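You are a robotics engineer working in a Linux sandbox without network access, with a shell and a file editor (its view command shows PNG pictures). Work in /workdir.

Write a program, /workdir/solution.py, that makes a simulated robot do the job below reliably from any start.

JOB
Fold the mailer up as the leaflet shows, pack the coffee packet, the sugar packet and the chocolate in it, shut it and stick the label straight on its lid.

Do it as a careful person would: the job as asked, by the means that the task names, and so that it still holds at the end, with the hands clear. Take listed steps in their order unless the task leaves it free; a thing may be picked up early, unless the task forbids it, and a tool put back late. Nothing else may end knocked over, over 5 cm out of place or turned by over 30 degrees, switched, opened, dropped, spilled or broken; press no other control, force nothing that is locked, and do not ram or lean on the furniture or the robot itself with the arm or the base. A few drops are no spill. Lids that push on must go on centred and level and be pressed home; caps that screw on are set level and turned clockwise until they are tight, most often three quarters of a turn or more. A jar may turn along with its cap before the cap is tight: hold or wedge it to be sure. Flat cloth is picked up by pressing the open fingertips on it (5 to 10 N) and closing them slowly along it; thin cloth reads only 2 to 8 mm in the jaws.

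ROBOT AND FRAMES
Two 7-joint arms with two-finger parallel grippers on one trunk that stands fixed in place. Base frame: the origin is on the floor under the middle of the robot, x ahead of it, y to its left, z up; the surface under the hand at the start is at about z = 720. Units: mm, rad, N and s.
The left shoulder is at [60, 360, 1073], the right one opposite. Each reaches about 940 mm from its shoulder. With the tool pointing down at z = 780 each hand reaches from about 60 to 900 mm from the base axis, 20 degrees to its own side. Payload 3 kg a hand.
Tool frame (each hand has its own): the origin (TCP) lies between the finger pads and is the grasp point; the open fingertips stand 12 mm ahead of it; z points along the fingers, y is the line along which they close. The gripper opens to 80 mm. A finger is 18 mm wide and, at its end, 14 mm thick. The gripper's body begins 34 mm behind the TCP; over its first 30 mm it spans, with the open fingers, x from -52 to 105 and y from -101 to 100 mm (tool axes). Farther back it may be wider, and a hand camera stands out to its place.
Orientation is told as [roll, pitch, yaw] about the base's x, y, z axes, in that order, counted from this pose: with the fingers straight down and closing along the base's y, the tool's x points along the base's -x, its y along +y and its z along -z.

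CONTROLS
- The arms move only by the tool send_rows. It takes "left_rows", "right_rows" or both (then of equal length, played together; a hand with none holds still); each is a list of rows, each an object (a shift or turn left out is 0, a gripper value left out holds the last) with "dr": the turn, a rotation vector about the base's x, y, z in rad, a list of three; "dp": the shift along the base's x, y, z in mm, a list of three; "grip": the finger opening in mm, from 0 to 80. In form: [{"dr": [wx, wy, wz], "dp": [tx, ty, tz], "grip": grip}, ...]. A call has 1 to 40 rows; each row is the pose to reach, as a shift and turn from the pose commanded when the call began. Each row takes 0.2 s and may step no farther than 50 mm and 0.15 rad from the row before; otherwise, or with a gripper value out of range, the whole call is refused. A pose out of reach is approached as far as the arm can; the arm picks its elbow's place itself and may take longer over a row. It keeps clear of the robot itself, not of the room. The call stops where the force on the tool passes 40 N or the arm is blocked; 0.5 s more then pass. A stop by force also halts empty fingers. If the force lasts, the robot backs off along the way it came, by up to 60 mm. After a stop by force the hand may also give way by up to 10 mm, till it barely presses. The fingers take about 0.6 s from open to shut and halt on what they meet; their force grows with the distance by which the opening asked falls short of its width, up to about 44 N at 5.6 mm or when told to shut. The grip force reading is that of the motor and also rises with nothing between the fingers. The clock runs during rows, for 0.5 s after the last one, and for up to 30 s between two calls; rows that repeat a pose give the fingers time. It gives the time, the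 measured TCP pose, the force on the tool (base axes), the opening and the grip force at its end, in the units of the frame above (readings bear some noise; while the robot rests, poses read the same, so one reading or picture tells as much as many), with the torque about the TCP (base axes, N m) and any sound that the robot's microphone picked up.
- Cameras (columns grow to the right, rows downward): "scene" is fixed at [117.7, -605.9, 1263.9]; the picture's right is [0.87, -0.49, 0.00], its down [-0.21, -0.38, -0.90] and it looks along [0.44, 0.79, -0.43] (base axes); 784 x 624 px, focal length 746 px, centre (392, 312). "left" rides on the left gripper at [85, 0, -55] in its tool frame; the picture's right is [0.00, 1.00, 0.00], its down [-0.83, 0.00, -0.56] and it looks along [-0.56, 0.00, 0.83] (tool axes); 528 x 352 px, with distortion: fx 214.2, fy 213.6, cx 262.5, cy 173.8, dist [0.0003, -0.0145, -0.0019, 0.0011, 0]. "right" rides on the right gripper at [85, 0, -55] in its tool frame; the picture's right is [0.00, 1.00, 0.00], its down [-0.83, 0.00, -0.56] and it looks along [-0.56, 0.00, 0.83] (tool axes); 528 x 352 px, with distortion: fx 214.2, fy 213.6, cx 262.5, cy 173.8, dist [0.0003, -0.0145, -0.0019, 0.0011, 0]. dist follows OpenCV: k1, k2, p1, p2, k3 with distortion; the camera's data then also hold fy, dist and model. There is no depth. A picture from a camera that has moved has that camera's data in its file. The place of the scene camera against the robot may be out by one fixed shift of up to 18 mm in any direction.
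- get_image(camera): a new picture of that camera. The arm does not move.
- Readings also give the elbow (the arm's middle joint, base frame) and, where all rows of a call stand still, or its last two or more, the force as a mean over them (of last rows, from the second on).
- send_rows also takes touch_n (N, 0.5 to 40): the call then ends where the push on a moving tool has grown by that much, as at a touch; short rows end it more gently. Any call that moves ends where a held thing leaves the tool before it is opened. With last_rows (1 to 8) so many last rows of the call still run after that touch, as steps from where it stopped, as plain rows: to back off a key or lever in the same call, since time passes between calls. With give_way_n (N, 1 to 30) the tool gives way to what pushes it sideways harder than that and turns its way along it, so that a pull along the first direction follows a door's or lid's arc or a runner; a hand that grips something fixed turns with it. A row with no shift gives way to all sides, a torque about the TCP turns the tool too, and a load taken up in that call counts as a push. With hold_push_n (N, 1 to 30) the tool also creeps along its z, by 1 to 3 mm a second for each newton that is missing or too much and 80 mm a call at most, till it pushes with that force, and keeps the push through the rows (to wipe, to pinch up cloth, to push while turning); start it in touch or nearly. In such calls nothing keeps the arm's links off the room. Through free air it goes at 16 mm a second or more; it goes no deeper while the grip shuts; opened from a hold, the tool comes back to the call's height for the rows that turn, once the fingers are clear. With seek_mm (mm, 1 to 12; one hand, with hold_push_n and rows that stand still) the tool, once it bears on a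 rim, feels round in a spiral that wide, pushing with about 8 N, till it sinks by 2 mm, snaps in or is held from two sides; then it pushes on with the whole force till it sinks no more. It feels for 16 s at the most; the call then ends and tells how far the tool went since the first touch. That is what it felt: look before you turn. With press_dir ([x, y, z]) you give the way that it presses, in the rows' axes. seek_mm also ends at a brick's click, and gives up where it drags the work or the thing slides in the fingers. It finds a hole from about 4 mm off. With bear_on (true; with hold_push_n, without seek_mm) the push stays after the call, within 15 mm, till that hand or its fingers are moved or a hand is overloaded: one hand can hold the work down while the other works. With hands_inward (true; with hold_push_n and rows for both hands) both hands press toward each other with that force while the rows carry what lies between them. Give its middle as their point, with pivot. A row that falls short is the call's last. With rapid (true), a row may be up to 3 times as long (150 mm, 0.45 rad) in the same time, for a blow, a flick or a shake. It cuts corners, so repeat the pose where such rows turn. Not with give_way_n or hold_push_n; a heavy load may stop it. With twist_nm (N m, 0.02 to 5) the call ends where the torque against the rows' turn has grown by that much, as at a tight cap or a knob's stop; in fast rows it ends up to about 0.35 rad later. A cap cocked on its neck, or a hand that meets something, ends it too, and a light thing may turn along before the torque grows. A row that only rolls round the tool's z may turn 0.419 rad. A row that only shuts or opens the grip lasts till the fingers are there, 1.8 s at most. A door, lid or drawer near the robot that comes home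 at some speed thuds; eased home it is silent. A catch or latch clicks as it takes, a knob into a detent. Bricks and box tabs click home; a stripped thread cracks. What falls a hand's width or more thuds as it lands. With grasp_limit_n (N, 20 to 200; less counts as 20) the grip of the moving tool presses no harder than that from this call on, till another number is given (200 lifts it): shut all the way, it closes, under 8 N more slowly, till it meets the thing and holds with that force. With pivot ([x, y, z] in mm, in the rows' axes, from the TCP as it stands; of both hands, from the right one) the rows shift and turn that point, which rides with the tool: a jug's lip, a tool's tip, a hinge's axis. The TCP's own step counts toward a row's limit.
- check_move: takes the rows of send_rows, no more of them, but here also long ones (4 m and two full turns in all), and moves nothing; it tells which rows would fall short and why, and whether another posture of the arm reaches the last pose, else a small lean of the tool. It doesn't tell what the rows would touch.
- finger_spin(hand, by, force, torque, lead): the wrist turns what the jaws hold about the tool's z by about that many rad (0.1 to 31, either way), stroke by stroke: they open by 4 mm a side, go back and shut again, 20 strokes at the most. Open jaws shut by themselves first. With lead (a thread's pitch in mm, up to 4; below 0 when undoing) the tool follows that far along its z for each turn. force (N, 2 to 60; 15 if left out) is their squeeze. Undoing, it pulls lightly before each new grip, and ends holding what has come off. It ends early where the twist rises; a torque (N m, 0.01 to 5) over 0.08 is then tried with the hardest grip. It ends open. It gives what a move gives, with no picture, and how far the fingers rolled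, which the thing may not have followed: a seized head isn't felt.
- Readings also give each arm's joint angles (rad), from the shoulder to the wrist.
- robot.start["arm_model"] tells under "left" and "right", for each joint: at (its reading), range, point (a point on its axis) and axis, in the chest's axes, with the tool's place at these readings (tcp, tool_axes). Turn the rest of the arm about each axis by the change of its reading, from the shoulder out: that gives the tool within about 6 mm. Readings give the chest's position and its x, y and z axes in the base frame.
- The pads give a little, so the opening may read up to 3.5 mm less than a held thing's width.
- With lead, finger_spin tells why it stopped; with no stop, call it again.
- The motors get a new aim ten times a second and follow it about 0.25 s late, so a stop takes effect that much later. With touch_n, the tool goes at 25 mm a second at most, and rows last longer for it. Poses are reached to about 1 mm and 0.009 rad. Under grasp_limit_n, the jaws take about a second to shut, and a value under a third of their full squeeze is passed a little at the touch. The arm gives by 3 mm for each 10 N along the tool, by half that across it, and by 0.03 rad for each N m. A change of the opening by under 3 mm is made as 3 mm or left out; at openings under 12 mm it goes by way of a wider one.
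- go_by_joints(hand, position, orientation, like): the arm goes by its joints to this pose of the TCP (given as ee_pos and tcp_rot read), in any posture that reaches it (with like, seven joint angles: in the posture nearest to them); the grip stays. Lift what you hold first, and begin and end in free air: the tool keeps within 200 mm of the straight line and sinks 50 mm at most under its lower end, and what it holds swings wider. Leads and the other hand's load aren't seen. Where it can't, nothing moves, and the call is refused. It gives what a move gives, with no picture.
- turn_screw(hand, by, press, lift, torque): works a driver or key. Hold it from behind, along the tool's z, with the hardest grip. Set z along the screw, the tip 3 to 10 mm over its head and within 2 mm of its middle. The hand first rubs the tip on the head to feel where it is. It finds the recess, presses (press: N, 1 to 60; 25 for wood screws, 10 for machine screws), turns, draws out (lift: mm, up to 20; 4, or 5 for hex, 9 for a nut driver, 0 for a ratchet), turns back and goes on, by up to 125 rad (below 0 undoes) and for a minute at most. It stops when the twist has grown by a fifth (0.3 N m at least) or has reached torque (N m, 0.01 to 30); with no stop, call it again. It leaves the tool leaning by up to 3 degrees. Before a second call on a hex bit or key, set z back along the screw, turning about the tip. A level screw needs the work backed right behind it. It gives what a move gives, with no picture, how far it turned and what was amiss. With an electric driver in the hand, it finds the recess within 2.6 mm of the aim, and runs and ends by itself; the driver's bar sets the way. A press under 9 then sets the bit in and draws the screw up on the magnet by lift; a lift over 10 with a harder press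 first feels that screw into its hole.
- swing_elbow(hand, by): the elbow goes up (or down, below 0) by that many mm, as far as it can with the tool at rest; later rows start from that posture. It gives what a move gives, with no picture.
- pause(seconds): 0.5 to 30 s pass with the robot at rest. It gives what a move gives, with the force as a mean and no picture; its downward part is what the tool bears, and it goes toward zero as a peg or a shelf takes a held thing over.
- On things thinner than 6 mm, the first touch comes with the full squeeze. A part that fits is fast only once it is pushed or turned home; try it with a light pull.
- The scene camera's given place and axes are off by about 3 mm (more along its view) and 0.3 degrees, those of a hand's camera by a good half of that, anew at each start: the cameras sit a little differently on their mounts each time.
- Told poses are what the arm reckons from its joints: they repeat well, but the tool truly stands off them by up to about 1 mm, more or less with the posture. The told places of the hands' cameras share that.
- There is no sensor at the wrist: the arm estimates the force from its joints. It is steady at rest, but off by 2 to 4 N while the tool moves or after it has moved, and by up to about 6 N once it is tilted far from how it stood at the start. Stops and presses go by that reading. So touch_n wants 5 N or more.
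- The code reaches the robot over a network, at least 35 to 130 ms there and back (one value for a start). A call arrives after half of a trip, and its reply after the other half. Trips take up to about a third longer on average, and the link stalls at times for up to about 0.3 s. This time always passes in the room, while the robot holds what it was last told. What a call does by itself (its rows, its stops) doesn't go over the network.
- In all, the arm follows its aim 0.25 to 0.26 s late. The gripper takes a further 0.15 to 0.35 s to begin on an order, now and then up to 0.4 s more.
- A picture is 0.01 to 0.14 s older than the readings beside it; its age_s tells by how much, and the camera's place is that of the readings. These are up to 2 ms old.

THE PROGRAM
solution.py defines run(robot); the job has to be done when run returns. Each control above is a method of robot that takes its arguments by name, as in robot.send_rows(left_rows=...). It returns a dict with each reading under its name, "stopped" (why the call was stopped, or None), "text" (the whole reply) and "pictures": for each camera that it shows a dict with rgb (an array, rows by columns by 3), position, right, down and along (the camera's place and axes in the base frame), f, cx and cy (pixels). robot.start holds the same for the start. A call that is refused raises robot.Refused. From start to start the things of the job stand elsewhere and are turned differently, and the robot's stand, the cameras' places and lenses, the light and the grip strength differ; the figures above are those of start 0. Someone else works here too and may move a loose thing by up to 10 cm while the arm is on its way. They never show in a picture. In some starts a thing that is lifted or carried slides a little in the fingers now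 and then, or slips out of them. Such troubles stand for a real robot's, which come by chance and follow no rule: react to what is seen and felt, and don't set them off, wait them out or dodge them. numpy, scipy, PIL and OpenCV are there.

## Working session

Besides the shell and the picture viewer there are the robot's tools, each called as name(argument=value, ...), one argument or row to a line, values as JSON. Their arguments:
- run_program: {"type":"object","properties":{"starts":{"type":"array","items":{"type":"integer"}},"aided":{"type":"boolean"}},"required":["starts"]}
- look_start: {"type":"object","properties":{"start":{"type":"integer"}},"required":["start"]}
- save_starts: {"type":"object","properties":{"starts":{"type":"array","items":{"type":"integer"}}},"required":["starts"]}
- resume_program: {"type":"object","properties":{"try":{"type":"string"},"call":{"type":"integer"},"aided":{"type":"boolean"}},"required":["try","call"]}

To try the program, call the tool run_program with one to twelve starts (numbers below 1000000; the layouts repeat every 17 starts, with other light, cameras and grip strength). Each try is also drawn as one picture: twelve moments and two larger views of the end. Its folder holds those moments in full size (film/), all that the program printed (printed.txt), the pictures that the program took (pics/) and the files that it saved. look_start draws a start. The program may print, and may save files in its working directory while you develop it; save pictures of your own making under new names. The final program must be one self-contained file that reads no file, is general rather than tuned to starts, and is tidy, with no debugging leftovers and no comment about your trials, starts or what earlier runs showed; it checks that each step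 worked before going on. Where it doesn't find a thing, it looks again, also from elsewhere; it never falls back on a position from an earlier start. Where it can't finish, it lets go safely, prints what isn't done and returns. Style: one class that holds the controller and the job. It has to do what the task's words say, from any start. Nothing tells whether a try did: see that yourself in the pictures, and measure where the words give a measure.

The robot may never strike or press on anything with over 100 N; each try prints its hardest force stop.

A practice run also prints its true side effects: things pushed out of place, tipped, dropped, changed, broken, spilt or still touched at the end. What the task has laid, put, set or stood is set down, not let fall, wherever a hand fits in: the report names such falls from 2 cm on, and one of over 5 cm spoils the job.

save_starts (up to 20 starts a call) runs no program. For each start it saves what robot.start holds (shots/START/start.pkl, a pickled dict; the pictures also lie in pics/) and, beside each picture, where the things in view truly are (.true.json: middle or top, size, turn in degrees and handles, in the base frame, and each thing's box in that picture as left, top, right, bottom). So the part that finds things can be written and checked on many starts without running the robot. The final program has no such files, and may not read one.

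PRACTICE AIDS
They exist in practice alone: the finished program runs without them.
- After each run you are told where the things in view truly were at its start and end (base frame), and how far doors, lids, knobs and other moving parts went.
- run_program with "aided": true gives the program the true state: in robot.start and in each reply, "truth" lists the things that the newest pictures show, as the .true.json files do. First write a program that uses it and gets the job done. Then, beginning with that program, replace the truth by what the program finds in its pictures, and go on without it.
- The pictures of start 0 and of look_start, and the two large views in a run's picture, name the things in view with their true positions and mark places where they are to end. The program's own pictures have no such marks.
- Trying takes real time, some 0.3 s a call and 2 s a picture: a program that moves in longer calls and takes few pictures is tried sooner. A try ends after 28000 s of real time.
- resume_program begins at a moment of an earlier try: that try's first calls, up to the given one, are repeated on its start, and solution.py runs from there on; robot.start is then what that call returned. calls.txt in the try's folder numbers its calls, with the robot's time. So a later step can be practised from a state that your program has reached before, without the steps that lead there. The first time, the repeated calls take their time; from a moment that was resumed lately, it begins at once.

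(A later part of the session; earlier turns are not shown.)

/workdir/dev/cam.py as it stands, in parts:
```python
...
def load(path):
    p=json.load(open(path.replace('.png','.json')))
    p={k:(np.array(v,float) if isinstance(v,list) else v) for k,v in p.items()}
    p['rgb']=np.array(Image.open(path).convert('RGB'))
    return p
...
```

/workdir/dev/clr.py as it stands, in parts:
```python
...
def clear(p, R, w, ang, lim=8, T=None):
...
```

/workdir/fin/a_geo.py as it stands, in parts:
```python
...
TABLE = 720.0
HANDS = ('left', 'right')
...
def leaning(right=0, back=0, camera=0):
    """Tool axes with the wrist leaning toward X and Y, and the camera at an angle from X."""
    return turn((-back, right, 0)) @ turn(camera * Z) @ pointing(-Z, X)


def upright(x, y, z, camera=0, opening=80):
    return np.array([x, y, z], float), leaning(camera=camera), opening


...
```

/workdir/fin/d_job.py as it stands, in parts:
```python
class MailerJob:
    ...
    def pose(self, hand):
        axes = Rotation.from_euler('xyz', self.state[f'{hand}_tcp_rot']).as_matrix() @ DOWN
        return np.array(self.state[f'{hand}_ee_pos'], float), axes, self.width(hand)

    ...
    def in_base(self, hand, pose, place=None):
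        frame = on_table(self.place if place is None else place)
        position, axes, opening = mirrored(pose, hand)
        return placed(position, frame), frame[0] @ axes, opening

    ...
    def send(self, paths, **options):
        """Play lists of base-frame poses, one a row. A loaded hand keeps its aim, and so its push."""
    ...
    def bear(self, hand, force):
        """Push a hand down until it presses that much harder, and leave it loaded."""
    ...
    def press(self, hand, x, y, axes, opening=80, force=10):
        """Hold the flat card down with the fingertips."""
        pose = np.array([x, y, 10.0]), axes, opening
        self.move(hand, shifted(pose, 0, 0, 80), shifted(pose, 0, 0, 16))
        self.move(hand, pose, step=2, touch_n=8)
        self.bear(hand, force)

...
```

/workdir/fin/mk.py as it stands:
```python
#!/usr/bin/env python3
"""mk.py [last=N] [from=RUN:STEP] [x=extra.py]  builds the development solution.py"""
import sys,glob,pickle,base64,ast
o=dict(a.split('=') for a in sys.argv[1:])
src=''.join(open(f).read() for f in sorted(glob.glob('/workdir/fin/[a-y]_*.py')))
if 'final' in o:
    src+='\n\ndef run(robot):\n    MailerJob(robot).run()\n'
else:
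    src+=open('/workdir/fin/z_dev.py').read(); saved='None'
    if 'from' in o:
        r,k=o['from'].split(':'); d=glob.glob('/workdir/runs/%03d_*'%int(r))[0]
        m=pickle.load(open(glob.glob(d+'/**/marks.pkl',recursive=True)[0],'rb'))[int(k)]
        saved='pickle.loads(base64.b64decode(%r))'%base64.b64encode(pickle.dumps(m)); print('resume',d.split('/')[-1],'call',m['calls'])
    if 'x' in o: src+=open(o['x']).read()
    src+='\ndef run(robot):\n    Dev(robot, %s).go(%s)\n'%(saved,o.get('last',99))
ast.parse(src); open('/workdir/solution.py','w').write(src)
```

```bash
cd /workdir/fin; cat d_job.py
```

```text
class MailerJob:
    """The robot's controller and the steps of the job."""

    def __init__(self, robot):
        self.robot = robot
        self.state = robot.start
        self.arms = robot.start.get('arm_model')
        self.aim = {hand: self.pose(hand) for hand in HANDS}
        self.loaded = set()  # hands that hold or press the mailer
        self.place = None  # the mailer's x, y and yaw
        self.shape = {}  # the angles of its creases
        self.edge = None  # x of the table's front edge
        self.obstacles = []

    # ------------------------------------------------------------ controller

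    def pose(self, hand):
        axes = Rotation.from_euler('xyz', self.state[f'{hand}_tcp_rot']).as_matrix() @ DOWN
        return np.array(self.state[f'{hand}_ee_pos'], float), axes, self.width(hand)

    def width(self, hand):
        return self.state[f'{hand}_gripper_width']

    def support(self, hand):
        return self.state[f'{hand}_contact_force'][2]

    def in_base(self, hand, pose, place=None):
        frame = on_table(self.place if place is None else place)
        position, axes, opening = mirrored(pose, hand)
        return placed(position, frame), frame[0] @ axes, opening

    def at_mailer(self, hand):
        """A hand's pose in the mailer frame, as if it were the right hand."""
        axes, origin = on_table(self.place)
        position, tool, _ = self.pose(hand)
        return mirrored(((position - origin) @ axes, axes.T @ tool, None), hand)

    def row(self, hand, pose):
        position, axes, _ = self.aim[hand]
        row = {'dp': (pose[0] - position).tolist(), 'dr': Rotation.from_matrix(pose[1] @ axes.T).as_rotvec().tolist()}
        return row if pose[2] is None else {**row, 'grip': float(pose[2])}

    def send(self, paths, **options):
        """Play lists of base-frame poses, one a row. A loaded hand keeps its aim, and so its push."""
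        moving = list(paths)
        paths = {**{hand: [opened(self.aim[hand], None)] for hand in self.loaded}, **paths}
        count = max(map(len, paths.values()))
        for first in range(0, count, 40):
            part = {hand: (path + path[-1:] * count)[first:min(count, first + 40)] for hand, path in paths.items()}
            rows = {f'{hand}_rows': [self.row(hand, pose) for pose in part[hand]] for hand in part}
            self.state = self.robot.send_rows(**rows, **options)
            self.aim.update({hand: part[hand][-1] for hand in part})
            stopped, short = self.state['stopped'], 'out of reach' in self.state['text']
            if stopped or short:
                break
        missed = max(np.linalg.norm(self.pose(hand)[0] - paths[hand][-1][0]) for hand in moving)
        for hand in moving:
            if hand not in self.loaded or stopped:
                self.aim[hand] = self.pose(hand)
        if stopped and 'as much as' not in stopped:
            raise RuntimeError(stopped)
        if short and missed > 15:
            raise RuntimeError('a pose is out of reach')

    def rows_through(self, hand, poses, step):
        rows = [self.aim[hand]]
        for pose in poses:
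            rows += rows_between(hand, rows[-1], pose, step)
        return rows[1:]

    def travel(self, hand, *poses, step=45, **options):
        """Go through poses of the base frame, by at most `step` mm a row."""
        self.send({hand: self.rows_through(hand, poses, step)}, **options)

    def move(self, hand, *poses, **options):
        """Go through poses of the mailer frame."""
        self.travel(hand, *[self.in_base(hand, pose) for pose in poses], **options)

    def outlook(self, hand):
        """Where a free hand waits, with its camera on the mailer."""
        return self.in_base(hand, VIEW, (max(self.place[0], 430), self.place[1], -90))

    def withdraw(self, hand, *poses):
        """Go through poses of the mailer frame and on to the outlook."""
        self.travel(hand, *[self.in_base(hand, pose) for pose in poses], self.outlook(hand))

    def travel_both(self, **poses):
        self.send({hand: self.rows_through(hand, poses[hand], 45) for hand in poses})

    def grip(self, hand, opening, **options):
        self.travel(hand, *[opened(self.aim[hand], opening)] * 3, **options)

    def wait(self, seconds):
        self.send({hand: [opened(self.aim[hand], None)] * int(5 * seconds) for hand in HANDS})

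    def tidy_arm(self, hand):
        """Bring the arm into a posture with room in every joint, the tool staying where it is."""
        position, axes, _ = self.aim[hand]
        now = np.array(self.state[f'{hand}_joint angles'])
        like = posture(self.arms[hand], hand, position - self.state['chest position'], axes, now)
        if np.abs(like - now).max() < 0.25:
            return
        try:
            self.state = self.robot.go_by_joints(hand=hand, position=position.tolist(), like=like.tolist(),
                                                 orientation=Rotation.from_matrix(axes @ DOWN).as_euler('xyz').tolist())
        except self.robot.Refused:
            return
        self.aim[hand] = self.pose(hand)

    def approach(self, hand, far, near, pose, **options):
        """Reach a pose by way of two others, the last stretch slowly."""
        self.move(hand, far)
        self.tidy_arm(hand)
        self.move(hand, near)
        self.move(hand, pose, step=15, **options)

    def bear(self, hand, force):
        """Push a hand down until it presses that much harder, and leave it loaded."""
        wanted = self.support(hand) + force
        self.loaded.add(hand)
        for _ in range(5):
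            missing = wanted - self.support(hand)
            if missing < 3:
                break
            self.travel(hand, opened(shifted(self.aim[hand], 0, 0, -min(5, missing / 3)), None), step=2)

    def press(self, hand, x, y, axes, opening=80, force=10):
        """Hold the flat card down with the fingertips."""
        pose = np.array([x, y, 10.0]), axes, opening
        self.move(hand, shifted(pose, 0, 0, 80), shifted(pose, 0, 0, 16))
        self.move(hand, pose, step=2, touch_n=8)
        self.bear(hand, force)

    def release(self, hand, *way):
        """Open a loaded hand, lift it and go on through poses of the mailer frame."""
        self.grip(hand, max(50, self.width(hand)))
        self.travel(hand, opened(shifted(self.aim[hand], 0, 0, 65), None))
        self.loaded.discard(hand)
        self.aim[hand] = self.pose(hand)
        self.withdraw(hand, *way)

    # ------------------------------------------------------------ moving the mailer

    def best_place(self, points, xs, yaws, home):
        """Where these points have room, as near to a home place as may be."""
        places = [np.array([x, y, yaw]) for x in xs for y in range(-160, 161, 10) for yaw in yaws]
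        costs = [np.abs(place - home) @ (0.1, 0.04, 0.5) for place in places]
        best, best_score = None, -np.inf
        for k in np.argsort(costs):
            if ROOM - costs[k] < best_score:
                break
            score = min(ROOM, clearance(points, places[k], self.obstacles)) - costs[k]
            if score > best_score:
                best, best_score = places[k], score
        return best

    def drag_to_edge(self):
        """Slide the flat blank under both hands until its front wall overhangs the table."""
        points = low_points({}, left=[shifted(under_wing(20), 60, 0, 10)] + sweep(under_wing, 20, 60),
                            right=[upright(238, 10, 14)])
        goal = self.best_place(points, [self.edge + 91.5], [-90], (self.edge + 91.5, self.place[1], -90))
        for _ in range(9):
            if np.all(np.abs(goal - self.place) < (3, 8, 1.5)):
                return
            way = {}
            for hand in HANDS:
                self.press(hand, 160, 30, leaning(), opening=0, force=7)
                way[hand] = 1.1 * (self.in_base(hand, upright(160, 30, 0), goal)[0] - self.in_base(hand, upright(160, 30, 0))[0])
            length = max(map(np.linalg.norm, way.values()))
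            shares = np.linspace(0, min(1, 120 / length), int(min(120, length) / 6) + 2)[1:]
            self.send({hand: [shifted(self.aim[hand], *way[hand] * share) for share in shares] for hand in HANDS})
            self.loaded.clear()
            self.travel_both(**{hand: [shifted(self.aim[hand], 0, 0, 60), self.outlook(hand)] for hand in HANDS})
            self.look(HANDS)
        raise RuntimeError('the blank does not follow the hands')

    def set_down(self, holder, place):
        """Carry the mailer by its front wall to a place and hold it down there."""
        self.move(holder, on_front_wall(lift=5), step=15)
        self.place = place
        self.move(holder, on_front_wall(lift=5), step=15)
        self.move(holder, on_front_wall(lift=-8), step=2, touch_n=6)
        self.bear(holder, 13)

    def station(self, points):
        """A place for the mailer that is handy for both arms and leaves these points room."""
        nearest = max(400, self.edge + 90)
        return self.best_place(points, np.arange(nearest, max(nearest, 480) + 1, 10), range(-105, -74, 5),
                               (470, self.place[1] / 2, -90))

    def make_room(self, holder, points):
        """Shift the mailer if the work on it would come too near to other things."""
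        station = self.station(points)
        if clearance(points, self.place, self.obstacles) < min(ROOM, clearance(points, station, self.obstacles)) - 5:
            self.set_down(holder, station)

    def ear_room(self, hand):
        poses = sweep(lambda ear: behind_back_ear(ear, 85), -24, 100, 25) + sweep(behind_front_ear, -14, 40, 25)
        return low_points(self.shape, **{hand: poses + [backed(poses[0], 60)]})

    def flap_room(self, hand):
        return low_points(self.shape, **{hand: [under_flap(24), shifted(under_flap(35), 70, 0, 25), under_flap(50)]})

    def change_holder(self, hand):
        """Take the front wall over from the other hand."""
        pose = on_front_wall(opening=50)
        self.approach(hand, shifted(pose, 110, 0, 110), shifted(pose, 10, 0, 60), pose)
        self.grip(hand, 0)
        self.loaded.add(hand)
        self.release(OTHER[hand], shifted(pose, 150, 0, 130))
        self.bear(hand, 15)

    # ------------------------------------------------------------ folding

    def raise_back_wall(self):
        """Rock the blank on the table's edge to get a finger under the lid, then crease the back wall."""
        self.drag_to_edge()
        start = under_wing(20)
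        self.move('left', (np.array([260, 200, 200]), pointing((-0.8, 0, -0.6), -Y), 0), shifted(start, 70, 0, 90))
        self.move('right', upright(0, -138, 130, -90), upright(0, -138, 26, -90))
        self.move('right', upright(0, -138, 15 - 0.5 * (129 + self.edge - self.place[0]), -90), step=3)
        self.move('left', shifted(start, 60, 0, 10))
        self.move('left', start, step=15)
        self.move('right', upright(0, -138, 30, -90), step=3)
        self.move('right', upright(0, -138, 90, -90))
        self.press('right', 0, 0, leaning(0, -17, -90))
        self.move('left', *sweep(under_wing, 20, 100, 5))
        self.wait(10)
        self.move('left', *sweep(under_wing, 100, 45, 5))
        self.release('right')
        self.look(['right'], {'back': (52, 25), 'lid': (3, 8), 'left wing': (8, 10)})
        self.press('right', 238, 10, leaning())
        self.move('left', *sweep(under_wing, 45, 137, 5))
        self.release('right')
        self.look(['right'], {'back': (132, 15), 'lid': (8, 10), 'left wing': (8, 10)})
        start = behind_back_wall(125)
        self.move('right', shifted(start, 130, 30, 90), shifted(start, 0, 15, 60), start)
        self.move('right', behind_back_wall(152), step=2)
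        self.loaded.add('right')
        self.wait(15)
        self.move('right', start, step=4)
        self.loaded.discard('right')
        self.withdraw('right', shifted(start, 0, 15, 60), shifted(start, 190, 0, 90))
        self.look(['right'], {'back': (132, 15), 'lid': (8, 10), 'left wing': (8, 10)})
        self.press('right', 238, 10, leaning())
        self.withdraw('left', *sweep(under_wing, 137, 72, 5), shifted(under_wing(72), 120, 15, 60))
        self.release('right')
        self.look(HANDS, {'back': (90, 25), 'lid': (0, 8), 'left wing': (4, 10)})

    def raise_front_wall(self):
        """Tip the blank onto its lid, take the front wall that now stands up, and set the base down under it."""
        start = self.shape['back'] + 0.7 * self.shape['lid'] + 15
        self.move('left', shifted(before_lid(start), 120, -10, 60), before_lid(start))
        self.withdraw('left', *sweep(before_lid, start, 18, 4), upright(150, 250, 300, 90, 0))
        self.look(HANDS, {'base': (75, 25), 'back': (75, 25), 'lift': (0, 5), 'lid': (0, 8)})
        tilt, lift = self.shape['base'], self.shape['lift']
        slope = max(tilt, 72)
        pose = on_front_wall(tilt, 0, lift)[0], on_front_wall(tilt, slope - tilt)[1], 70
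        self.approach('right', shifted(pose, 0, 0, 70), shifted(pose, 0, 0, 60), pose)
        self.grip('right', 0)
        self.shape.update({'base': 0, 'lift': 0, 'front': 90, 'back': 70})
        start, station = self.place, self.station(self.ear_room('left'))

        def lowering(t):
            pose = on_front_wall(t, np.interp(t, (0, tilt), (90, slope)) - t, np.interp(t, (0, 20, tilt), (5, 2, lift)))
            return self.in_base('right', pose, start + (station - start) * np.interp(t, (0, 45), (1, 0)))
        self.travel('right', *sweep(lowering, tilt, 0, 3))
        self.place = station
        self.set_down('right', station)

    def turn_wing_back(self, hand):
        """Bend a wing out of the way of the work in front of it."""
        back = self.shape['back']
        pose = on_wing(back, 0, 80)
        self.approach(hand, shifted(backed(pose, 60), 40, 0, 20), backed(pose, 60), pose)
        self.grip(hand, 5)
        self.move(hand, *sweep(lambda b: on_wing(b, 0), back, 86, 4), *sweep(lambda w: on_wing(86, w), 0, -100))
        self.wait(8)
        self.move(hand, *sweep(lambda w: on_wing(86, w), -100, -56))
        self.grip(hand, 40)
        clear = backed(on_wing(86, -56, 40), 60)
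        self.withdraw(hand, clear, shifted(clear, 80, -60, 30))
        self.look([hand], {'back': (84, 12), 'lid': (0, 6), f'{hand} wing': (-50, 35)})

    def fold_ears(self, hand):
        holder, back_ear, front_ear = OTHER[hand], f'{hand} back ear', f'{hand} front ear'
        self.make_room(holder, self.ear_room(hand))
        self.look([hand], {'back': (72, 25), 'lid': (0, 6), f'{hand} wing': (3, 10), back_ear: (-8, 12)})
        self.turn_wing_back(hand)

        def pushing(ear):
            return behind_back_ear(ear, self.shape['back'])
        near = backed(pushing(-24), 60)
        self.approach(hand, shifted(near, 40, 0, 60), near, pushing(-24))
        self.move(hand, *sweep(pushing, -24, 145))
        self.wait(10)
        self.move(hand, *sweep(pushing, 145, 68), shifted(pushing(68), 40, -20, 80), shifted(behind_front_ear(-14), 0, 0, 80))
        self.move(hand, behind_front_ear(-14), step=15)
        self.move(hand, *sweep(behind_front_ear, -14, 145))
        self.wait(10)
        self.withdraw(hand, *sweep(behind_front_ear, 145, 70), shifted(behind_front_ear(70), 30, 0, 90))
        self.look([hand], {'back': (76, 15), 'lid': (0, 6), back_ear: (88, 30), front_ear: (85, 30)})

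    def get_under_flap(self, hand):
        """Tilt the mailer back so that the flat side flap comes down on the fingers."""
        holder = OTHER[hand]
        lift = max(-2, self.at_mailer(holder)[0][2] - on_front_wall()[0][2])
        self.move(holder, *sweep(lambda tilt: on_front_wall(tilt, lift=lift), 0, 30, 4.5))
        tip = spot({'base': 30, 'lift': lift}, 'base', (248, -36, -1.5))
        pose = from_side(tip[0], tip[2] - 22, 58, 0, -14, -30)
        self.move(hand, shifted(pose, 60, 0, 120), shifted(pose, 40, 0, 5))
        self.move(hand, pose, step=15)
        self.move(holder, *sweep(lambda tilt: on_front_wall(tilt, lift=lift + 1), 30, 0, 4.5))
        self.bear(holder, 15)

    def stand_back_wall_up(self, hand):
        self.withdraw(hand, shifted(behind_tuck(58), 200, 0, 50), behind_tuck(58), *sweep(behind_tuck, 58, 88, 4),
                  *[behind_tuck(88)] * 2, *sweep(behind_tuck, 88, 72, 6), shifted(behind_tuck(72), 0, 0, 50),
                  shifted(behind_tuck(72), 220, -80, 50))
        self.look([hand], {'back': (87, 12), 'lid': (0, 6)})

    def roll_side_wall(self, hand):
        """Roll the upright flap over the ears, pinch it flat and press it down until its tabs click."""
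        self.move(hand, from_side(118, 115, 50, 0, 0), *sweep(over_side_wall, 0, 60, 5),
                  *sweep(lambda pitch: astride_side_wall(110.5, 62, pitch, 54), 52, 90, 5.5),
                  *sweep(lambda z: astride_side_wall(110.5, z, 90, np.interp(z, (36, 62), (42, 54))), 62, 36, 4))
        self.loaded.add(hand)
        for _ in range(3):
            self.move(hand, *[astride_side_wall(110, 36, pitch, 28) for pitch in (92, 94, 96)])
            self.move(hand, *[astride_side_wall(109.5, 36, 96, 18, 0)] * 5)
            for pitch in (90, 84, 80):
                self.move(hand, *[astride_side_wall(109.5, 36, pitch, max(10, self.width(hand) - 2), 0)] * 2)
                if self.width(hand) < 12:
                    break
            if self.width(hand) < 12:
                break
            self.grip(hand, 28)
        for z in (36, 33, 30, 28, 26, 24):
            self.move(hand, *[opened(astride_side_wall(109.3, z, 90, 10), None)] * 2, grasp_limit_n=20)
            if 'click' in self.state['text'] or self.support(hand) > 27:
                break
        eased = opened(astride_side_wall(109.3, 35, 90, 10), None)
        self.move(hand, eased, eased)
        self.grip(hand, 50, grasp_limit_n=200)
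        self.release(hand, shifted(eased, 100, 0, 110))

    def fold_side_wall(self, hand):
        outer, top, inner = (f'{hand} {name}' for name in ('outer wall', 'wall top', 'inner wall'))
        self.make_room(OTHER[hand], self.flap_room(hand))
        self.look([hand], {'back': (self.shape['back'], 10), 'lid': (0, 6)})
        self.get_under_flap(hand)
        self.move(hand, *sweep(under_flap, 24, 98, 6))
        self.wait(3)
        self.withdraw(hand, *sweep(under_flap, 98, 35, 6), shifted(under_flap(35), 70, 0, 30), shifted(under_flap(35), 70, 0, 150))
        self.look([hand], {'back': (self.shape['back'], 15), 'lid': (0, 6), outer: (46, 25), top: (6, 8), inner: (4, 8)})
        if self.shape['back'] < 85:
            self.stand_back_wall_up(hand)
        self.approach(hand, shifted(under_flap(35), 70, 0, 150), shifted(under_flap(35), 60, 0, 20), under_flap(35))
        self.move(hand, *sweep(under_flap, 35, 88, 6))
        self.roll_side_wall(hand)
        self.look([hand], {'back': (88, 6), 'lid': (0, 6), outer: (90, 10), top: (80, 20), inner: (99, 30)})

    # ------------------------------------------------------------ packing

    def pack(self, name):
        (_, width, height), x, lean = PACKETS[name]['size'], PACKETS[name]['x'], PACKETS[name]['lean']
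        self.travel('left', OVER_BOARD)
        centre, yaw = self.find_packet(name)
        along = turn(yaw * Z)[0:3, 0]
        along = along if along @ (-1, 0.3, 0) > 0 else -along
        reach = TIP + height - 8.5  # from the TCP down to the packet's underside
        pose = centre + 8 * along + (reach - height / 2) * Z, pointing(-Z, along), width + 10
        self.travel('left', shifted(pose, 0, 0, 70), shifted(pose, 0, 0, 22))
        self.travel('left', pose, step=5, touch_n=8)
        self.grip('left', 0, grasp_limit_n=20)
        self.travel('left', opened(shifted(pose, 0, 0, 110), None))
        z = 8 + reach * cos(lean) + width / 2 * sin(abs(lean)) if lean else 43.5
        pose = np.array([x + reach * sin(lean), -4, z]), leaning(lean, 0, -90), None
        beside, above = (np.array([310, -20, 140]), pose[1], None), shifted(pose, 0, -8, 125 - z)
        self.move('left', beside, above, shifted(pose, 0, 0, 50))
        self.move('left', pose, step=5, touch_n=8)
        self.grip('left', width + 5)
        self.move('left', above, shifted(beside, 0, 0, 30))

    # ------------------------------------------------------------ shutting

    def hold_side_wall(self, hand):
        pose = on_side_wall(50)
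        self.approach(hand, shifted(pose, 110, -20, 130), shifted(pose, 0, -15, 50), pose)
        self.grip(hand, 0, grasp_limit_n=20)
        self.loaded.add(hand)

    def let_go_of_side_wall(self, hand):
        self.grip(hand, 50)
        self.loaded.discard(hand)
        self.withdraw(hand, shifted(on_side_wall(50), 0, -15, 50), shifted(on_side_wall(50), 150, -10, 130))

    def fold_wing(self, hand):
        start = behind_wing(-64)
        self.approach(hand, shifted(start, 110, -60, 110), shifted(start, 20, 10, 70), start)
        self.move(hand, *sweep(behind_wing, -64, 148))
        self.wait(10)
        self.withdraw(hand, *sweep(behind_wing, 148, 65), shifted(behind_wing(65), 60, -30, 70))
        self.look([hand], {'back': (90, 5), 'lid': (0, 10), f'{hand} wing': (86, 30)})

    def fold_tuck(self, peak=114):
        lid = self.shape['lid'] + self.shape['back'] - 90
        pose = on_tuck(0, lid, 50)
        self.approach('right', shifted(pose, 160, -60, 60), shifted(pose, 0, 0, 60), pose)
        self.grip('right', 0)
        self.move('right', *sweep(lambda tuck: on_tuck(tuck, np.interp(tuck, (0, 100), (lid, -10))), 0, peak, 7))
        self.wait(8)
        self.move('right', *sweep(lambda tuck: on_tuck(tuck, np.interp(tuck, (70, peak), (0, -10))), peak, 70, 7))
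        self.grip('right', 40)
        self.move('right', backed(on_tuck(70, 0, 40), 55))

    def close_lid(self):
        lid, tuck = self.shape['lid'] + self.shape['back'] - 90, self.shape['tuck']
        bending = [(0, tuck - 8, 48, -25, 20), (6, 95, 42, -25, 8), (10, 112, 38, -28, 0)]
        pressing = [(0, 68, 23, 46), (4, 70, 10, 80), (10, 88, 0, 80)]
        start = astride_tuck(lid, *blend(bending, 0))
        self.move('right', backed(start, 50))
        self.move('right', start, step=15)
        self.move('right', *[astride_tuck(lid, *blend(bending, k)) for k in range(11)],
                  *sweep(lambda angle: astride_tuck(angle, 112, 38, np.interp(angle, (0, 68), (-28, -45))), lid, 68, 4),
                  *[on_lid(*blend(pressing, k)) for k in range(11)])
        self.move('right', on_lid(92), step=1, touch_n=10)
        self.wait(8)
        self.move('right', shifted(on_lid(90), 0, 0, 30), step=10)
        self.withdraw('right', shifted(on_lid(90), 0, 0, 120))
        self.look(HANDS, {'back': (91, 3), 'lid': (90, 30), 'tuck': (90, 5)})

    def shut(self):
        self.withdraw('left')
        self.look(HANDS, {'back': (90, 5), 'lid': (0, 10)})
        self.hold_side_wall('right')
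        self.fold_wing('left')
        self.hold_side_wall('left')
        self.let_go_of_side_wall('right')
        self.fold_wing('right')
        self.fold_tuck()
        self.let_go_of_side_wall('left')
        self.look(['left'], {'back': (90, 5), 'lid': (0, 12), 'tuck': (66, 30)})
        self.close_lid()

    # ------------------------------------------------------------ labelling

    def label(self):
        self.travel('right', OVER_FEEDER)
        centre, yaw = self.find_label()
        ahead = turn(yaw * Z) @ Y
        axes = turn(yaw * Z) @ LABEL_AXES
        pose = centre - 48 * ahead + 9 * Z, axes, 30
        self.travel('right', shifted(pose, *-60 * ahead + 90 * Z))
        self.tidy_arm('right')
        self.travel('right', shifted(pose, *-40 * ahead))
        self.travel('right', pose, step=10)
        self.grip('right', 0)
        self.travel('right', *[opened(shifted(pose, *ahead * forward + up * Z), 0)
                               for forward, up in ((2, 18), (10, 43), (25, 73), (25, 113))], step=5)

        def laying(angle, radius=97, up=0):
            return np.array([19, 57 - radius * cos(angle), 76 + radius * sin(angle) + up]) - TIP * LABEL_AXES[:, 2], LABEL_AXES, 0
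        self.move('right', laying(52, up=50))
        self.move('right', laying(52, up=8), step=10)
        self.move('right', laying(52, up=-2), laying(40, 96), laying(28, 95), laying(16, 95), laying(8, 94.5), step=4)
        loose = opened(shifted(laying(8, 94.5), *7 * LABEL_AXES[:, 1] * np.sign(LABEL_AXES[2, 1])), 14)
        self.move('right', *[loose] * 6)
        self.move('right', shifted(loose, 0, -30, 0), step=2)
        self.withdraw('right', shifted(loose, 0, -50, 80))
        self.look(HANDS, {'back': (91, 3), 'lid': (90, 30), 'tuck': (90, 5)})

    def steps(self):
        return [self.survey, self.raise_back_wall, self.raise_front_wall,
                lambda: self.fold_ears('left'), lambda: self.change_holder('left'), lambda: self.fold_ears('right'),
                lambda: self.fold_side_wall('right'), lambda: self.change_holder('right'), lambda: self.fold_side_wall('left'),
                self.leave, *[lambda name=name: self.pack(name) for name in PACKETS], self.shut, self.label]

    def leave(self):
        self.set_down('right', self.best_place(low_points(self.shape), [470], [-90], (470, 0, -90)))
        self.release('right', shifted(on_front_wall(opening=50), 150, 0, 130))
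        self.look(HANDS, {'back': (88, 6), 'lid': (0, 6)})

    def survey(self):
        self.travel_both(left=[OVER_BOARD], right=[OVER_FEEDER])
        packets = np.array([self.find_packet(name)[0] for name in PACKETS])
        row = packets[-1] - packets[0]
        centre, yaw = self.find_label()
        self.obstacles = [((*packets.mean(0)[:2], np.degrees(np.arctan2(row[1], row[0]))), (280, 150, 30)),
                          ((*(centre + turn(yaw * Z) @ (14 * Y))[:2], yaw), (120, 145, 76))]
        self.place = np.array([450.0, 0, -90])
        self.travel_both(**{hand: [self.outlook(hand)] for hand in HANDS})
        self.find_blank()
        self.travel_both(**{hand: [self.outlook(hand)] for hand in HANDS})
        self.look(HANDS)
```

```bash
cd /workdir/fin; cat z_dev.py; ls /workdir; ls /workdir/tries 2>/dev/null | tail -8
```

```text
# ================================================================ development harness
import pickle, base64, traceback
np.set_printoptions(suppress=True, linewidth=220, precision=1)
TN = {n: 'mailer ' + {'front': 'front wall', 'back': 'back wall', 'tuck': 'tuck flap'}.get(n, n.replace('wing', 'lid wing')) for n in PANELS if n != 'base'}
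PIV = {'front': ((0, -69), (-1, 0)), 'back': ((0, 69), (1, 0)), 'left outer wall': ((-108.3, 0), (0, 1)), 'right outer wall': ((108.3, 0), (0, -1))}
def short(n): return ''.join(w[0] for w in n.split()).upper() if ' ' in n else n
class Counting:
    def __init__(s, robot, calls, pics): s.r = robot; s.calls = calls; s.pics = pics; s.Refused = robot.Refused; s.start = robot.start
    def __getattr__(s, k):
        f = getattr(s.r, k)
        def g(**kw):
            out = f(**kw); s.calls += 1; return out
        return g
class Dev(MailerJob):
    KEEP = ('aim', 'loaded', 'place', 'shape', 'edge', 'obstacles', 'arms', 'true_shape')
    def __init__(s, robot, saved=None):
        super().__init__(Counting(robot, saved['calls'] if saved else 0, 0)); s.true_shape = {}; s.log = []; s.marks = {}; s.first = 0; s.tag = ''
        if saved:
            s.__dict__.update(saved['state']); s.first = saved['step']
    def shots(s, cams):
        T = {}; P = {}
        for c in cams:
            r = s.robot.get_image(camera=c); P[c] = {k: v for k, v in r['pictures'][c].items() if k != 'rgb'}; P[c]['call'] = s.robot.calls
            P[c]['png'] = cv2.imencode('.png', r['pictures'][c]['rgb'])[1].tobytes() if c != 'scene' else None
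            for t in r['truth']: T[t['name']] = t
        return T, P
    def truth(s, T):
        A = []; B = []
        for k, (p, ax) in PIV.items():
            t = T.get(TN[k])
            if t:
                for d in (-40, 40): A.append(np.array([*p, 1.5]) + d * np.array([*ax, 0])); B.append(np.array(t['pivot']) + d * np.array(t['axis']))
        if 'mailer' in T: A.append([0, 0, 1.5]); B.append(T['mailer']['centre'])
        seen = {k: T[n]['now'] for k, n in TN.items() if n in T}; s.true_shape.update(seen)
        if len(A) < 3: return None, seen, 0
        A = np.array(A, float); B = np.array(B, float)
        Q = Rotation.align_vectors(B - B.mean(0), A - A.mean(0))[0].as_matrix(); t = B.mean(0) - Q @ A.mean(0)
        e = Rotation.from_matrix(Q).as_euler('xyz', degrees=True); C = Q @ [0, 69, 1.5] + t
        seen.update(base=-e[0], lift=C[2] - 721.5); s.true_shape.update(seen)
        return np.array([*(C - turn(e[2] * Z) @ (69 * Y))[:2], e[2]]), seen, e[1]
    def show(s, tag, place, seen, roll, before):
        ch = {k: v for k, v in s.true_shape.items() if abs(v - before.get(k, 0)) > 1.5}
        print('%s t%.0f c%d' % (tag, s.state['time'], s.robot.calls), place, ('roll%.0f ' % roll if abs(roll) > 1.5 else '') + ' '.join('%s=%.0f' % (short(k), v) for k, v in ch.items()))
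    def peek(s, tag='peek', cams=('scene', 'left', 'right')):
        before = dict(s.true_shape); T, P = s.shots(cams); s.show(' .' + tag, *s.truth(T), before); return T
    def record(s, kind, **kw):
        s.log.append(dict(kind=kind, tag=s.tag, poses={h: s.pose(h) for h in HANDS}, **kw))
    def tidy_arm(s, h):
        q = np.array(s.state[h + '_joint angles']); t = s.state['time']; super().tidy_arm(h); d = np.abs(s.state[h + '_joint angles'] - q).max()
        if d > 1.5: print('   tidy', h, q, '->', np.array(s.state[h + '_joint angles']), traceback.extract_stack()[-3].name)
    def look(s, hands, guess={}):
        for h in hands: s.tidy_arm(h)
        before = dict(s.true_shape); T, P = s.shots(('left', 'right', 'scene')); place, seen, roll = s.truth(T)
        s.record('look', hands=list(hands), guess=guess, place=s.place.copy(), shape=dict(s.shape), pics=P, true_place=place, true_shape=dict(s.true_shape), seen=seen, roll=roll, T=T)
        s.show(' ' + traceback.extract_stack()[-2].name[:14], place, seen, roll, before)
        if place is not None: s.place = place
        s.shape.update({k: s.true_shape.get(k, 0) for k in guess})
    def find_thing(s, name, cam):
        T, P = s.shots((cam,)); 
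        if name not in T: T.update(s.shots(('scene',))[0])
        s.record('thing', name=name, pics=P, T=T); t = T[name]
        return np.array(t['centre'], float), t['yaw']
    def find_packet(s, name): return s.find_thing(name, 'left')
    def find_label(s): return s.find_thing('label', 'right')
    def find_blank(s):
        s.look(HANDS); e = []
        for h in HANDS:
            p = s.log[-1]['pics'][h]; rgb = cv2.imdecode(np.frombuffer(p['png'], np.uint8), 1)
            xs = np.arange(190, 420, 1.0); Xg, Yg = np.meshgrid(xs, -SIDE[h] * np.arange(150, 260, 5.))
            Q = np.c_[Xg.ravel(), Yg.ravel(), np.full(Xg.size, 720.)] - p['position']; z = Q @ p['along']
            u = (Q @ p['right'] / z * p['f'] + p['cx']).astype(np.float32).reshape(Xg.shape); v = (Q @ p['down'] / z * p['f'] + p['cy']).astype(np.float32).reshape(Xg.shape)
            im = cv2.remap(rgb, u, v, cv2.INTER_LINEAR).astype(float) + 3
            g = np.convolve(np.median(np.log(im[..., 1] / im[..., 2]), 0), [1] * 8 + [-1] * 8, 'valid'); e.append((g.max(), xs[np.argmax(g) + 8] - 0.5))
        s.edge = max(e)[1]; print(' edge', np.array(e).ravel())
    def send(s, paths, **kw):
        for h, path in paths.items():
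            prev = s.aim[h][0]; g = s.width(h)
            for p, R, gg in path:
                g = g if gg is None else gg; P = hand_points((p, R, g), 300); z = P[:, 2] - TABLE
                if z[:40].min() < 2 or (z[40:].min() < 2 and np.linalg.norm(p - prev) > 3.3 and not kw and h not in s.loaded and p[2] < prev[2]): raise RuntimeError('GUARD %s %s %.1f' % (h, p, z.min()))
                prev = p
        for h, path in paths.items():
            if abs(lean_and_yaw(path[-1][1], h)[3] - lean_and_yaw(s.aim[h][1], h)[3]) > 200: print('   SPIN', h)
        from scipy.spatial import cKDTree
        n = max(map(len, paths.values())); gap = 99
        for k in range(n):
            q = [opened(paths[h][min(k, len(paths[h]) - 1)] if h in paths else s.aim[h], s.width(h)) for h in HANDS]
            if np.linalg.norm(q[0][0] - q[1][0]) < 420: gap = min(gap, cKDTree(hand_points(q[0], 12)).query(hand_points(q[1], 12), distance_upper_bound=30)[0].min())
        where = '%s:%d' % next((f.name, f.lineno) for f in traceback.extract_stack()[::-1] if f.name not in ('send', 'travel', 'move', 'approach', 'grip', 'wait', 'travel_both', 'withdraw', 'release', 'press', 'bear'))
        if gap < 12: print('   HANDGAP %.0f' % gap, where)
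        try: super().send(paths, **kw)
        finally:
            s.log.append(dict(kind='move', where=where, call=s.robot.calls, hands=list(paths), place=None if s.place is None else s.place.copy(), **{k: v for k, v in s.state.items() if k not in ('pictures', 'truth', 'arm_model')}))
            for l in s.state['text'].split('\n'):
                if 'heard' in l: print('  ', l[:60], where)
                if 'out of reach' in l: print('   SHORT', l[:150], where)
    def go(s, last=99):
        try:
            for k, step in enumerate(s.steps()):
                if s.first <= k <= last:
                    s.marks[k] = dict(step=k, calls=s.robot.calls, state=pickle.loads(pickle.dumps({a: getattr(s, a) for a in s.KEEP})))
                    s.tag = k; print('#%d c%d' % (k, s.robot.calls)); step()
            s.marks[min(last, k) + 1] = dict(step=min(last, k) + 1, calls=s.robot.calls, state={a: getattr(s, a) for a in s.KEEP})
        except (RuntimeError, s.robot.Refused) as e:
            print('FAIL', str(e)[:200], [(f.name, f.lineno) for f in traceback.extract_tb(e.__traceback__)][1:-2]); s.peek('fail')
        finally:
            pickle.dump(s.log, open('log.pkl', 'wb')); pickle.dump(s.marks, open('marks.pkl', 'wb'))
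dev
fin
pics
runs
shots
solution.py
start0
view
```

```bash
cd /workdir; ls runs | tail -8; ls runs/080*; ls runs/080*/* | head -40; cat runs/080*/printed.txt; cat dev/cam.py; cat dev/mont.py
```

```text
078_start10
078_start15
078_start4
079_start0
079_start10
079_start15
079_start4
080_start0
calls.txt
film
film.png
log.pkl
marks.pkl
pics
printed.txt
solution.py
runs/080_start0/calls.txt
runs/080_start0/film.png
runs/080_start0/log.pkl
runs/080_start0/marks.pkl
runs/080_start0/printed.txt
runs/080_start0/solution.py

runs/080_start0/film:
00_0s.png
01_6s.png
02_14s.png
03_19s.png
04_25s.png
05_36s.png
06_41s.png
07_54s.png
08_55s.png
09_60s.png
10_71s.png
11_71s.png

runs/080_start0/pics:
000_left.json
000_left.png
000_right.json
000_right.png
000_scene.json
000_scene.png
002_left.json
002_left.png
003_left.json
003_left.png
004_left.json
004_left.png
005_right.json
005_right.png
009_left.json
009_left.png
010_right.json
010_right.png
#0 c0
 find_blank t8 c10 [458.8 109.  -54.3] 
 edge [  0.9 200.5   2.7 290.5]
 survey t13 c15 [458.6 109.  -54.2] 
#1 c15
 drag_to_edge t35 c27 [386.1  82.3 -66.7] 
 drag_to_edge t54 c38 [341.4  64.  -75.4] 
FAIL stopped in row 10 (left hand): the force on the tool passed its limit at 40 N (the readings are from after the stop); the commanded pose is now the measured one [('raise_back_wall', 593), ('drag_to_edge', 547)]
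 .fail t71 c48 [344.7  67.2 -76.3] 
import numpy as np, cv2, json, pickle
from PIL import Image
def load(path):
    p=json.load(open(path.replace('.png','.json')))
    p={k:(np.array(v,float) if isinstance(v,list) else v) for k,v in p.items()}
    p['rgb']=np.array(Image.open(path).convert('RGB'))
    return p
def proj(p,P):
    P=np.atleast_2d(P)-p['position']
    x=P@p['right'];y=P@p['down'];z=P@p['along']
    x=x/z;y=y/z
    if 'dist' in p:
        k1,k2,p1,p2,k3=p['dist'];r2=x*x+y*y
        g=1+k1*r2+k2*r2*r2+k3*r2**3
        x,y=x*g+2*p1*x*y+p2*(r2+2*x*x),y*g+p1*(r2+2*y*y)+2*p2*x*y
    return np.c_[p['f']*x+p['cx'],p.get('fy',p['f'])*y+p['cy']]
def ray(p,uv):
    uv=np.atleast_2d(np.array(uv,float))
    K=np.array([[p['f'],0,p['cx']],[0,p.get('fy',p['f']),p['cy']],[0,0,1]])
    n=cv2.undistortPoints(uv.reshape(-1,1,2),K,np.array(p.get('dist',np.zeros(5)),float)).reshape(-1,2)
    return n[:,:1]*p['right']+n[:,1:]*p['down']+p['along']
def onz(p,uv,z):
    d=ray(p,uv);t=(z-p['position'][2])/d[:,2]
    return p['position']+d*t[:,None]
def ortho(p,c,ex,ey,ur,vr,res):
    u=np.arange(ur[0],ur[1],res);v=np.arange(vr[1],vr[0],-res)
    U,V=np.meshgrid(u,v)
    P=np.array(c)+U.reshape(-1,1)*np.array(ex)+V.reshape(-1,1)*np.array(ey)
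    q=proj(p,P).astype(np.float32).reshape(len(v),len(u),2)
    bad=((P-p['position'])@p['along']<0.5*np.linalg.norm(P-p['position'],axis=1)).reshape(len(v),len(u))
    q[bad]=-1
    return cv2.remap(p['rgb'],q[...,0],q[...,1],cv2.INTER_CUBIC)
def truth(s):
    T={}
    for c in ('scene','left','right'):
        for t in json.load(open(f'/workdir/shots/{s}/pics/000_{c}.true.json'))['things']: T[t['name']]=t
    return T
def start(s): return pickle.load(open(f'/workdir/shots/{s}/start.pkl','rb'))
import sys
from PIL import Image
def mont(files,out,cols,scale=1.0):
    ims=[Image.open(f).convert('RGB') for f in files]
    w,h=int(max(i.width for i in ims)*scale),int(max(i.height for i in ims)*scale)
    rows=(len(ims)+cols-1)//cols
    M=Image.new('RGB',(w*cols,h*rows))
    for k,i in enumerate(ims):
        M.paste(i.resize((int(i.width*scale),int(i.height*scale)),Image.LANCZOS),((k%cols)*w,(k//cols)*h))
    M.save(out)
if __name__=='__main__':
    mont(sys.argv[4:],sys.argv[1],int(sys.argv[2]),float(sys.argv[3]))
```

```bash
cd /workdir; python - <<'E'
import pickle,numpy as np
np.set_printoptions(suppress=True,precision=1,linewidth=200)
L=pickle.load(open('runs/080_start0/log.pkl','rb'))
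for e in L:
    if e['kind']=='move':
        print(e['call'],e['where'],e['hands'],'L',np.array(e['left_ee_pos']),np.array(e['left_contact_force']),'R',np.array(e['right_ee_pos']),np.array(e['right_contact_force']),(e['stopped'] or '')[:30])
    elif e['kind']=='look': print('look',e['true_place'])
E
cat runs/080_start0/calls.txt | tail -12
```

```text
1 survey:861 ['left', 'right'] L [ 500.   369.8 1019.8] [ 1.6  0.8 -1.6] R [ 479.4 -320.9 1020. ] [ 0.8 -1.9 -1. ] 
6 survey:868 ['left', 'right'] L [ 439.7  215.2 1010.8] [ 2.5  1.5 -2.1] R [ 440.8 -214.2 1010.3] [ 0.7 -2.7 -0.6] 
look [458.8 109.  -54.3]
11 survey:870 ['left', 'right'] L [ 449.2  323.7 1010.8] [ 1.7  1.1 -1.5] R [ 448.6 -107.1 1010. ] [ 1.  -2.   0.3] 
look [458.6 109.  -54.2]
16 drag_to_edge:543 ['left'] L [388.7 257.2 745.2] [ 1.3  0.4 -0.7] R [ 448.8 -107.2 1010.6] [ 0.7 -2.7  0.3] 
17 drag_to_edge:543 ['left'] L [389.6 256.2 735.5] [-0.6  1.9  0.5] R [ 448.7 -107.1 1010.6] [ 1.  -1.8  1.6] stopped in row 8 (left hand): 
18 drag_to_edge:543 ['left'] L [389.5 256.2 735.4] [-1.3  1.5  6.1] R [ 448.7 -107.2 1010.6] [ 1.2 -1.9  1.6] 
19 drag_to_edge:543 ['right'] L [389.2 256.6 735.4] [-2.2  1.5  6. ] R [576.   -2.8 745.4] [-1.9 -1.9 -0.1] 
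20 drag_to_edge:543 ['right'] L [389.1 256.6 735.5] [-0.8  1.1 -0.7] R [577.   -3.2 735.3] [-0.7 -1.6  0.1] stopped in row 8 (right hand):
21 drag_to_edge:543 ['right'] L [389.2 256.4 735.5] [-0.1  0.5 -1.3] R [577.   -3.2 735.2] [-2.  -2.4  3.8] 
22 drag_to_edge:543 ['right'] L [389.2 256.4 735.6] [-0.5  0.8 -1.3] R [577.   -3.1 735.2] [-2.7 -2.9  6.1] 
23 drag_to_edge:547 ['left', 'right'] L [404.  245.6 735.6] [ 1.3  1.  -0.5] R [470.2 -53.3 735.4] [2.4 0.2 6.8] 
24 drag_to_edge:549 ['left', 'right'] L [ 448.6  324.4 1011.8] [ 2.7  0.1 -1.1] R [ 448.  -105.8 1009.5] [-1.2 -3.  -0.7] 
look [386.1  82.3 -66.7]
28 drag_to_edge:543 ['left'] L [350.1 241.1 745. ] [ 0.2  0.5 -1.6] R [ 448.5 -106.2 1009.6] [-0.3 -2.7  0.2] 
29 drag_to_edge:543 ['left'] L [350.1 241.6 735.4] [0.5 1.3 0. ] R [ 448.3 -105.4 1009.3] [-0.1 -3.3  0.6] stopped in row 7 (left hand): 
30 drag_to_edge:543 ['left'] L [350.8 241.5 735.3] [0.  0.5 6.7] R [ 448.2 -105.4 1009.3] [ 0.  -3.3  0.7] 
31 drag_to_edge:543 ['right'] L [350.7 241.7 735.3] [0.3 0.  4.9] R [477.3 -52.4 747.3] [-0.8 -2.2  0. ] 
32 drag_to_edge:543 ['right'] L [350.7 241.7 735.4] [1.  0.8 0.9] R [476.4 -52.9 735.3] [-2.3 -3.4  0.4] stopped in row 9 (right hand):
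33 drag_to_edge:543 ['right'] L [350.6 241.7 735.4] [1.  1.1 0.2] R [476.4 -52.8 735.2] [-3.1 -3.9  4.5] 
34 drag_to_edge:547 ['left', 'right'] L [418.6 240.4 735.5] [-1.1  1.6  3. ] R [407.1 -82.2 735. ] [ 2.  -1.8  7.2] 
35 drag_to_edge:549 ['left', 'right'] L [ 420.6  297.9 1012.3] [ 0.6  1.1 -1.9] R [ 421.2 -132.2 1008.2] [ 0.6 -2.2 -0.2] 
look [341.4  64.  -75.4]
39 drag_to_edge:543 ['left'] L [329.6 225.6 746. ] [ 1.5  1.3 -0.9] R [ 420.8 -132.2 1008.4] [-0.8 -3.8  0.6] 
40 drag_to_edge:543 ['left'] L [330.2 225.8 735.5] [ 0.4  0.7 -0.8] R [ 420.8 -132.3 1008.4] [-1.2 -3.   0.5] stopped in row 8 (left hand): 
41 drag_to_edge:543 ['left'] L [330.  226.  735.4] [0.4 0.8 6.7] R [ 420.7 -132.3 1008.4] [-1.1 -3.1  0.4] 
42 drag_to_edge:543 ['right'] L [330.  226.  735.4] [0.3 1.5 6.3] R [410.5 -83.5 746.6] [-0.8 -1.1 -1.3] 
43 drag_to_edge:543 ['right'] L [329.9 226.  735.5] [1.3 0.3 0. ] R [410.8 -83.9 735.1] [ 0.3 -0.9 -1.2] stopped in row 8 (right hand):
44 drag_to_edge:543 ['right'] L [329.9 226.  735.5] [ 1.3  0.6 -0.5] R [410.8 -83.9 735. ] [-0.9 -1.7  4.3] 
45 drag_to_edge:547 ['left', 'right'] L [374.9 232.8 735.5] [0.  1.2 0.3] R [411.5 -82.  735.2] [-1.6 -2.6 -0.3] stopped in row 10 (left hand):
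37 54.8 s get_image
38 55.0 s get_image
39 58.1 s send_rows
40 60.5 s send_rows
41 61.5 s send_rows
42 64.9 s send_rows
43 67.3 s send_rows
44 68.3 s send_rows
45 70.8 s send_rows
46 71.0 s get_image
47 71.1 s get_image
48 71.3 s get_image
```

View /workdir/runs/080_start0/film.png

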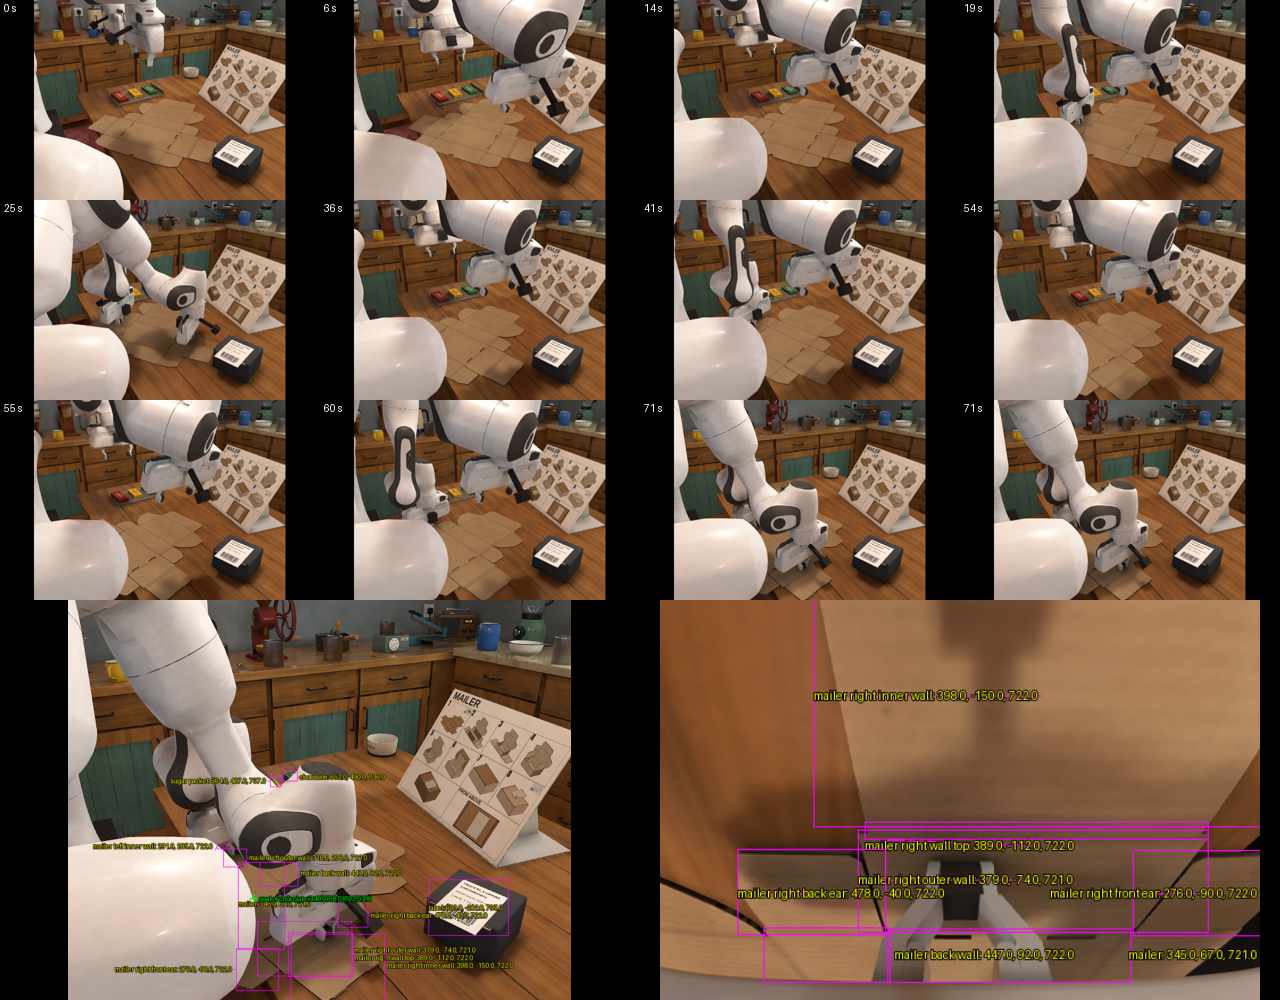

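```bash
cd /workdir/fin; python - <<'E'
s=open('d_job.py').read()
s=s.replace("""        for hand in moving:
            if hand not in self.loaded or stopped:
                self.aim[hand] = self.pose(hand)
""","""        for hand in paths:
            if hand not in self.loaded or stopped:
                self.aim[hand] = self.pose(hand)
""")
old=s[s.index("            way = {}\n            for hand in HANDS:\n                self.press(hand, 160"):s.index("            self.loaded.clear()\n")]
new="""            for hand in HANDS:
                self.press(hand, 160, 30, leaning(), opening=0, force=0)
            for hand in HANDS:
                self.bear(hand, 9)
            way = 1.05 * (goal - self.place)
            length = np.linalg.norm(way[:2]) + 2.8 * abs(way[2])
            shares = np.linspace(0, min(1, 200 / length), int(min(200, length) / 6) + 2)[1:]
            self.send({hand: [self.in_base(hand, upright(160, 30, self.aim[hand][0][2] - TABLE, 0, 0), self.place + share * way)
                              for share in shares] for hand in HANDS})
"""
s=s.replace(old,new)
open('d_job.py','w').write(s)
E
./mk.py; python fake.py 7 | tail -3
```

```text
#14 c251
 look t652 [470   0 -90]
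5.15898060798645
```

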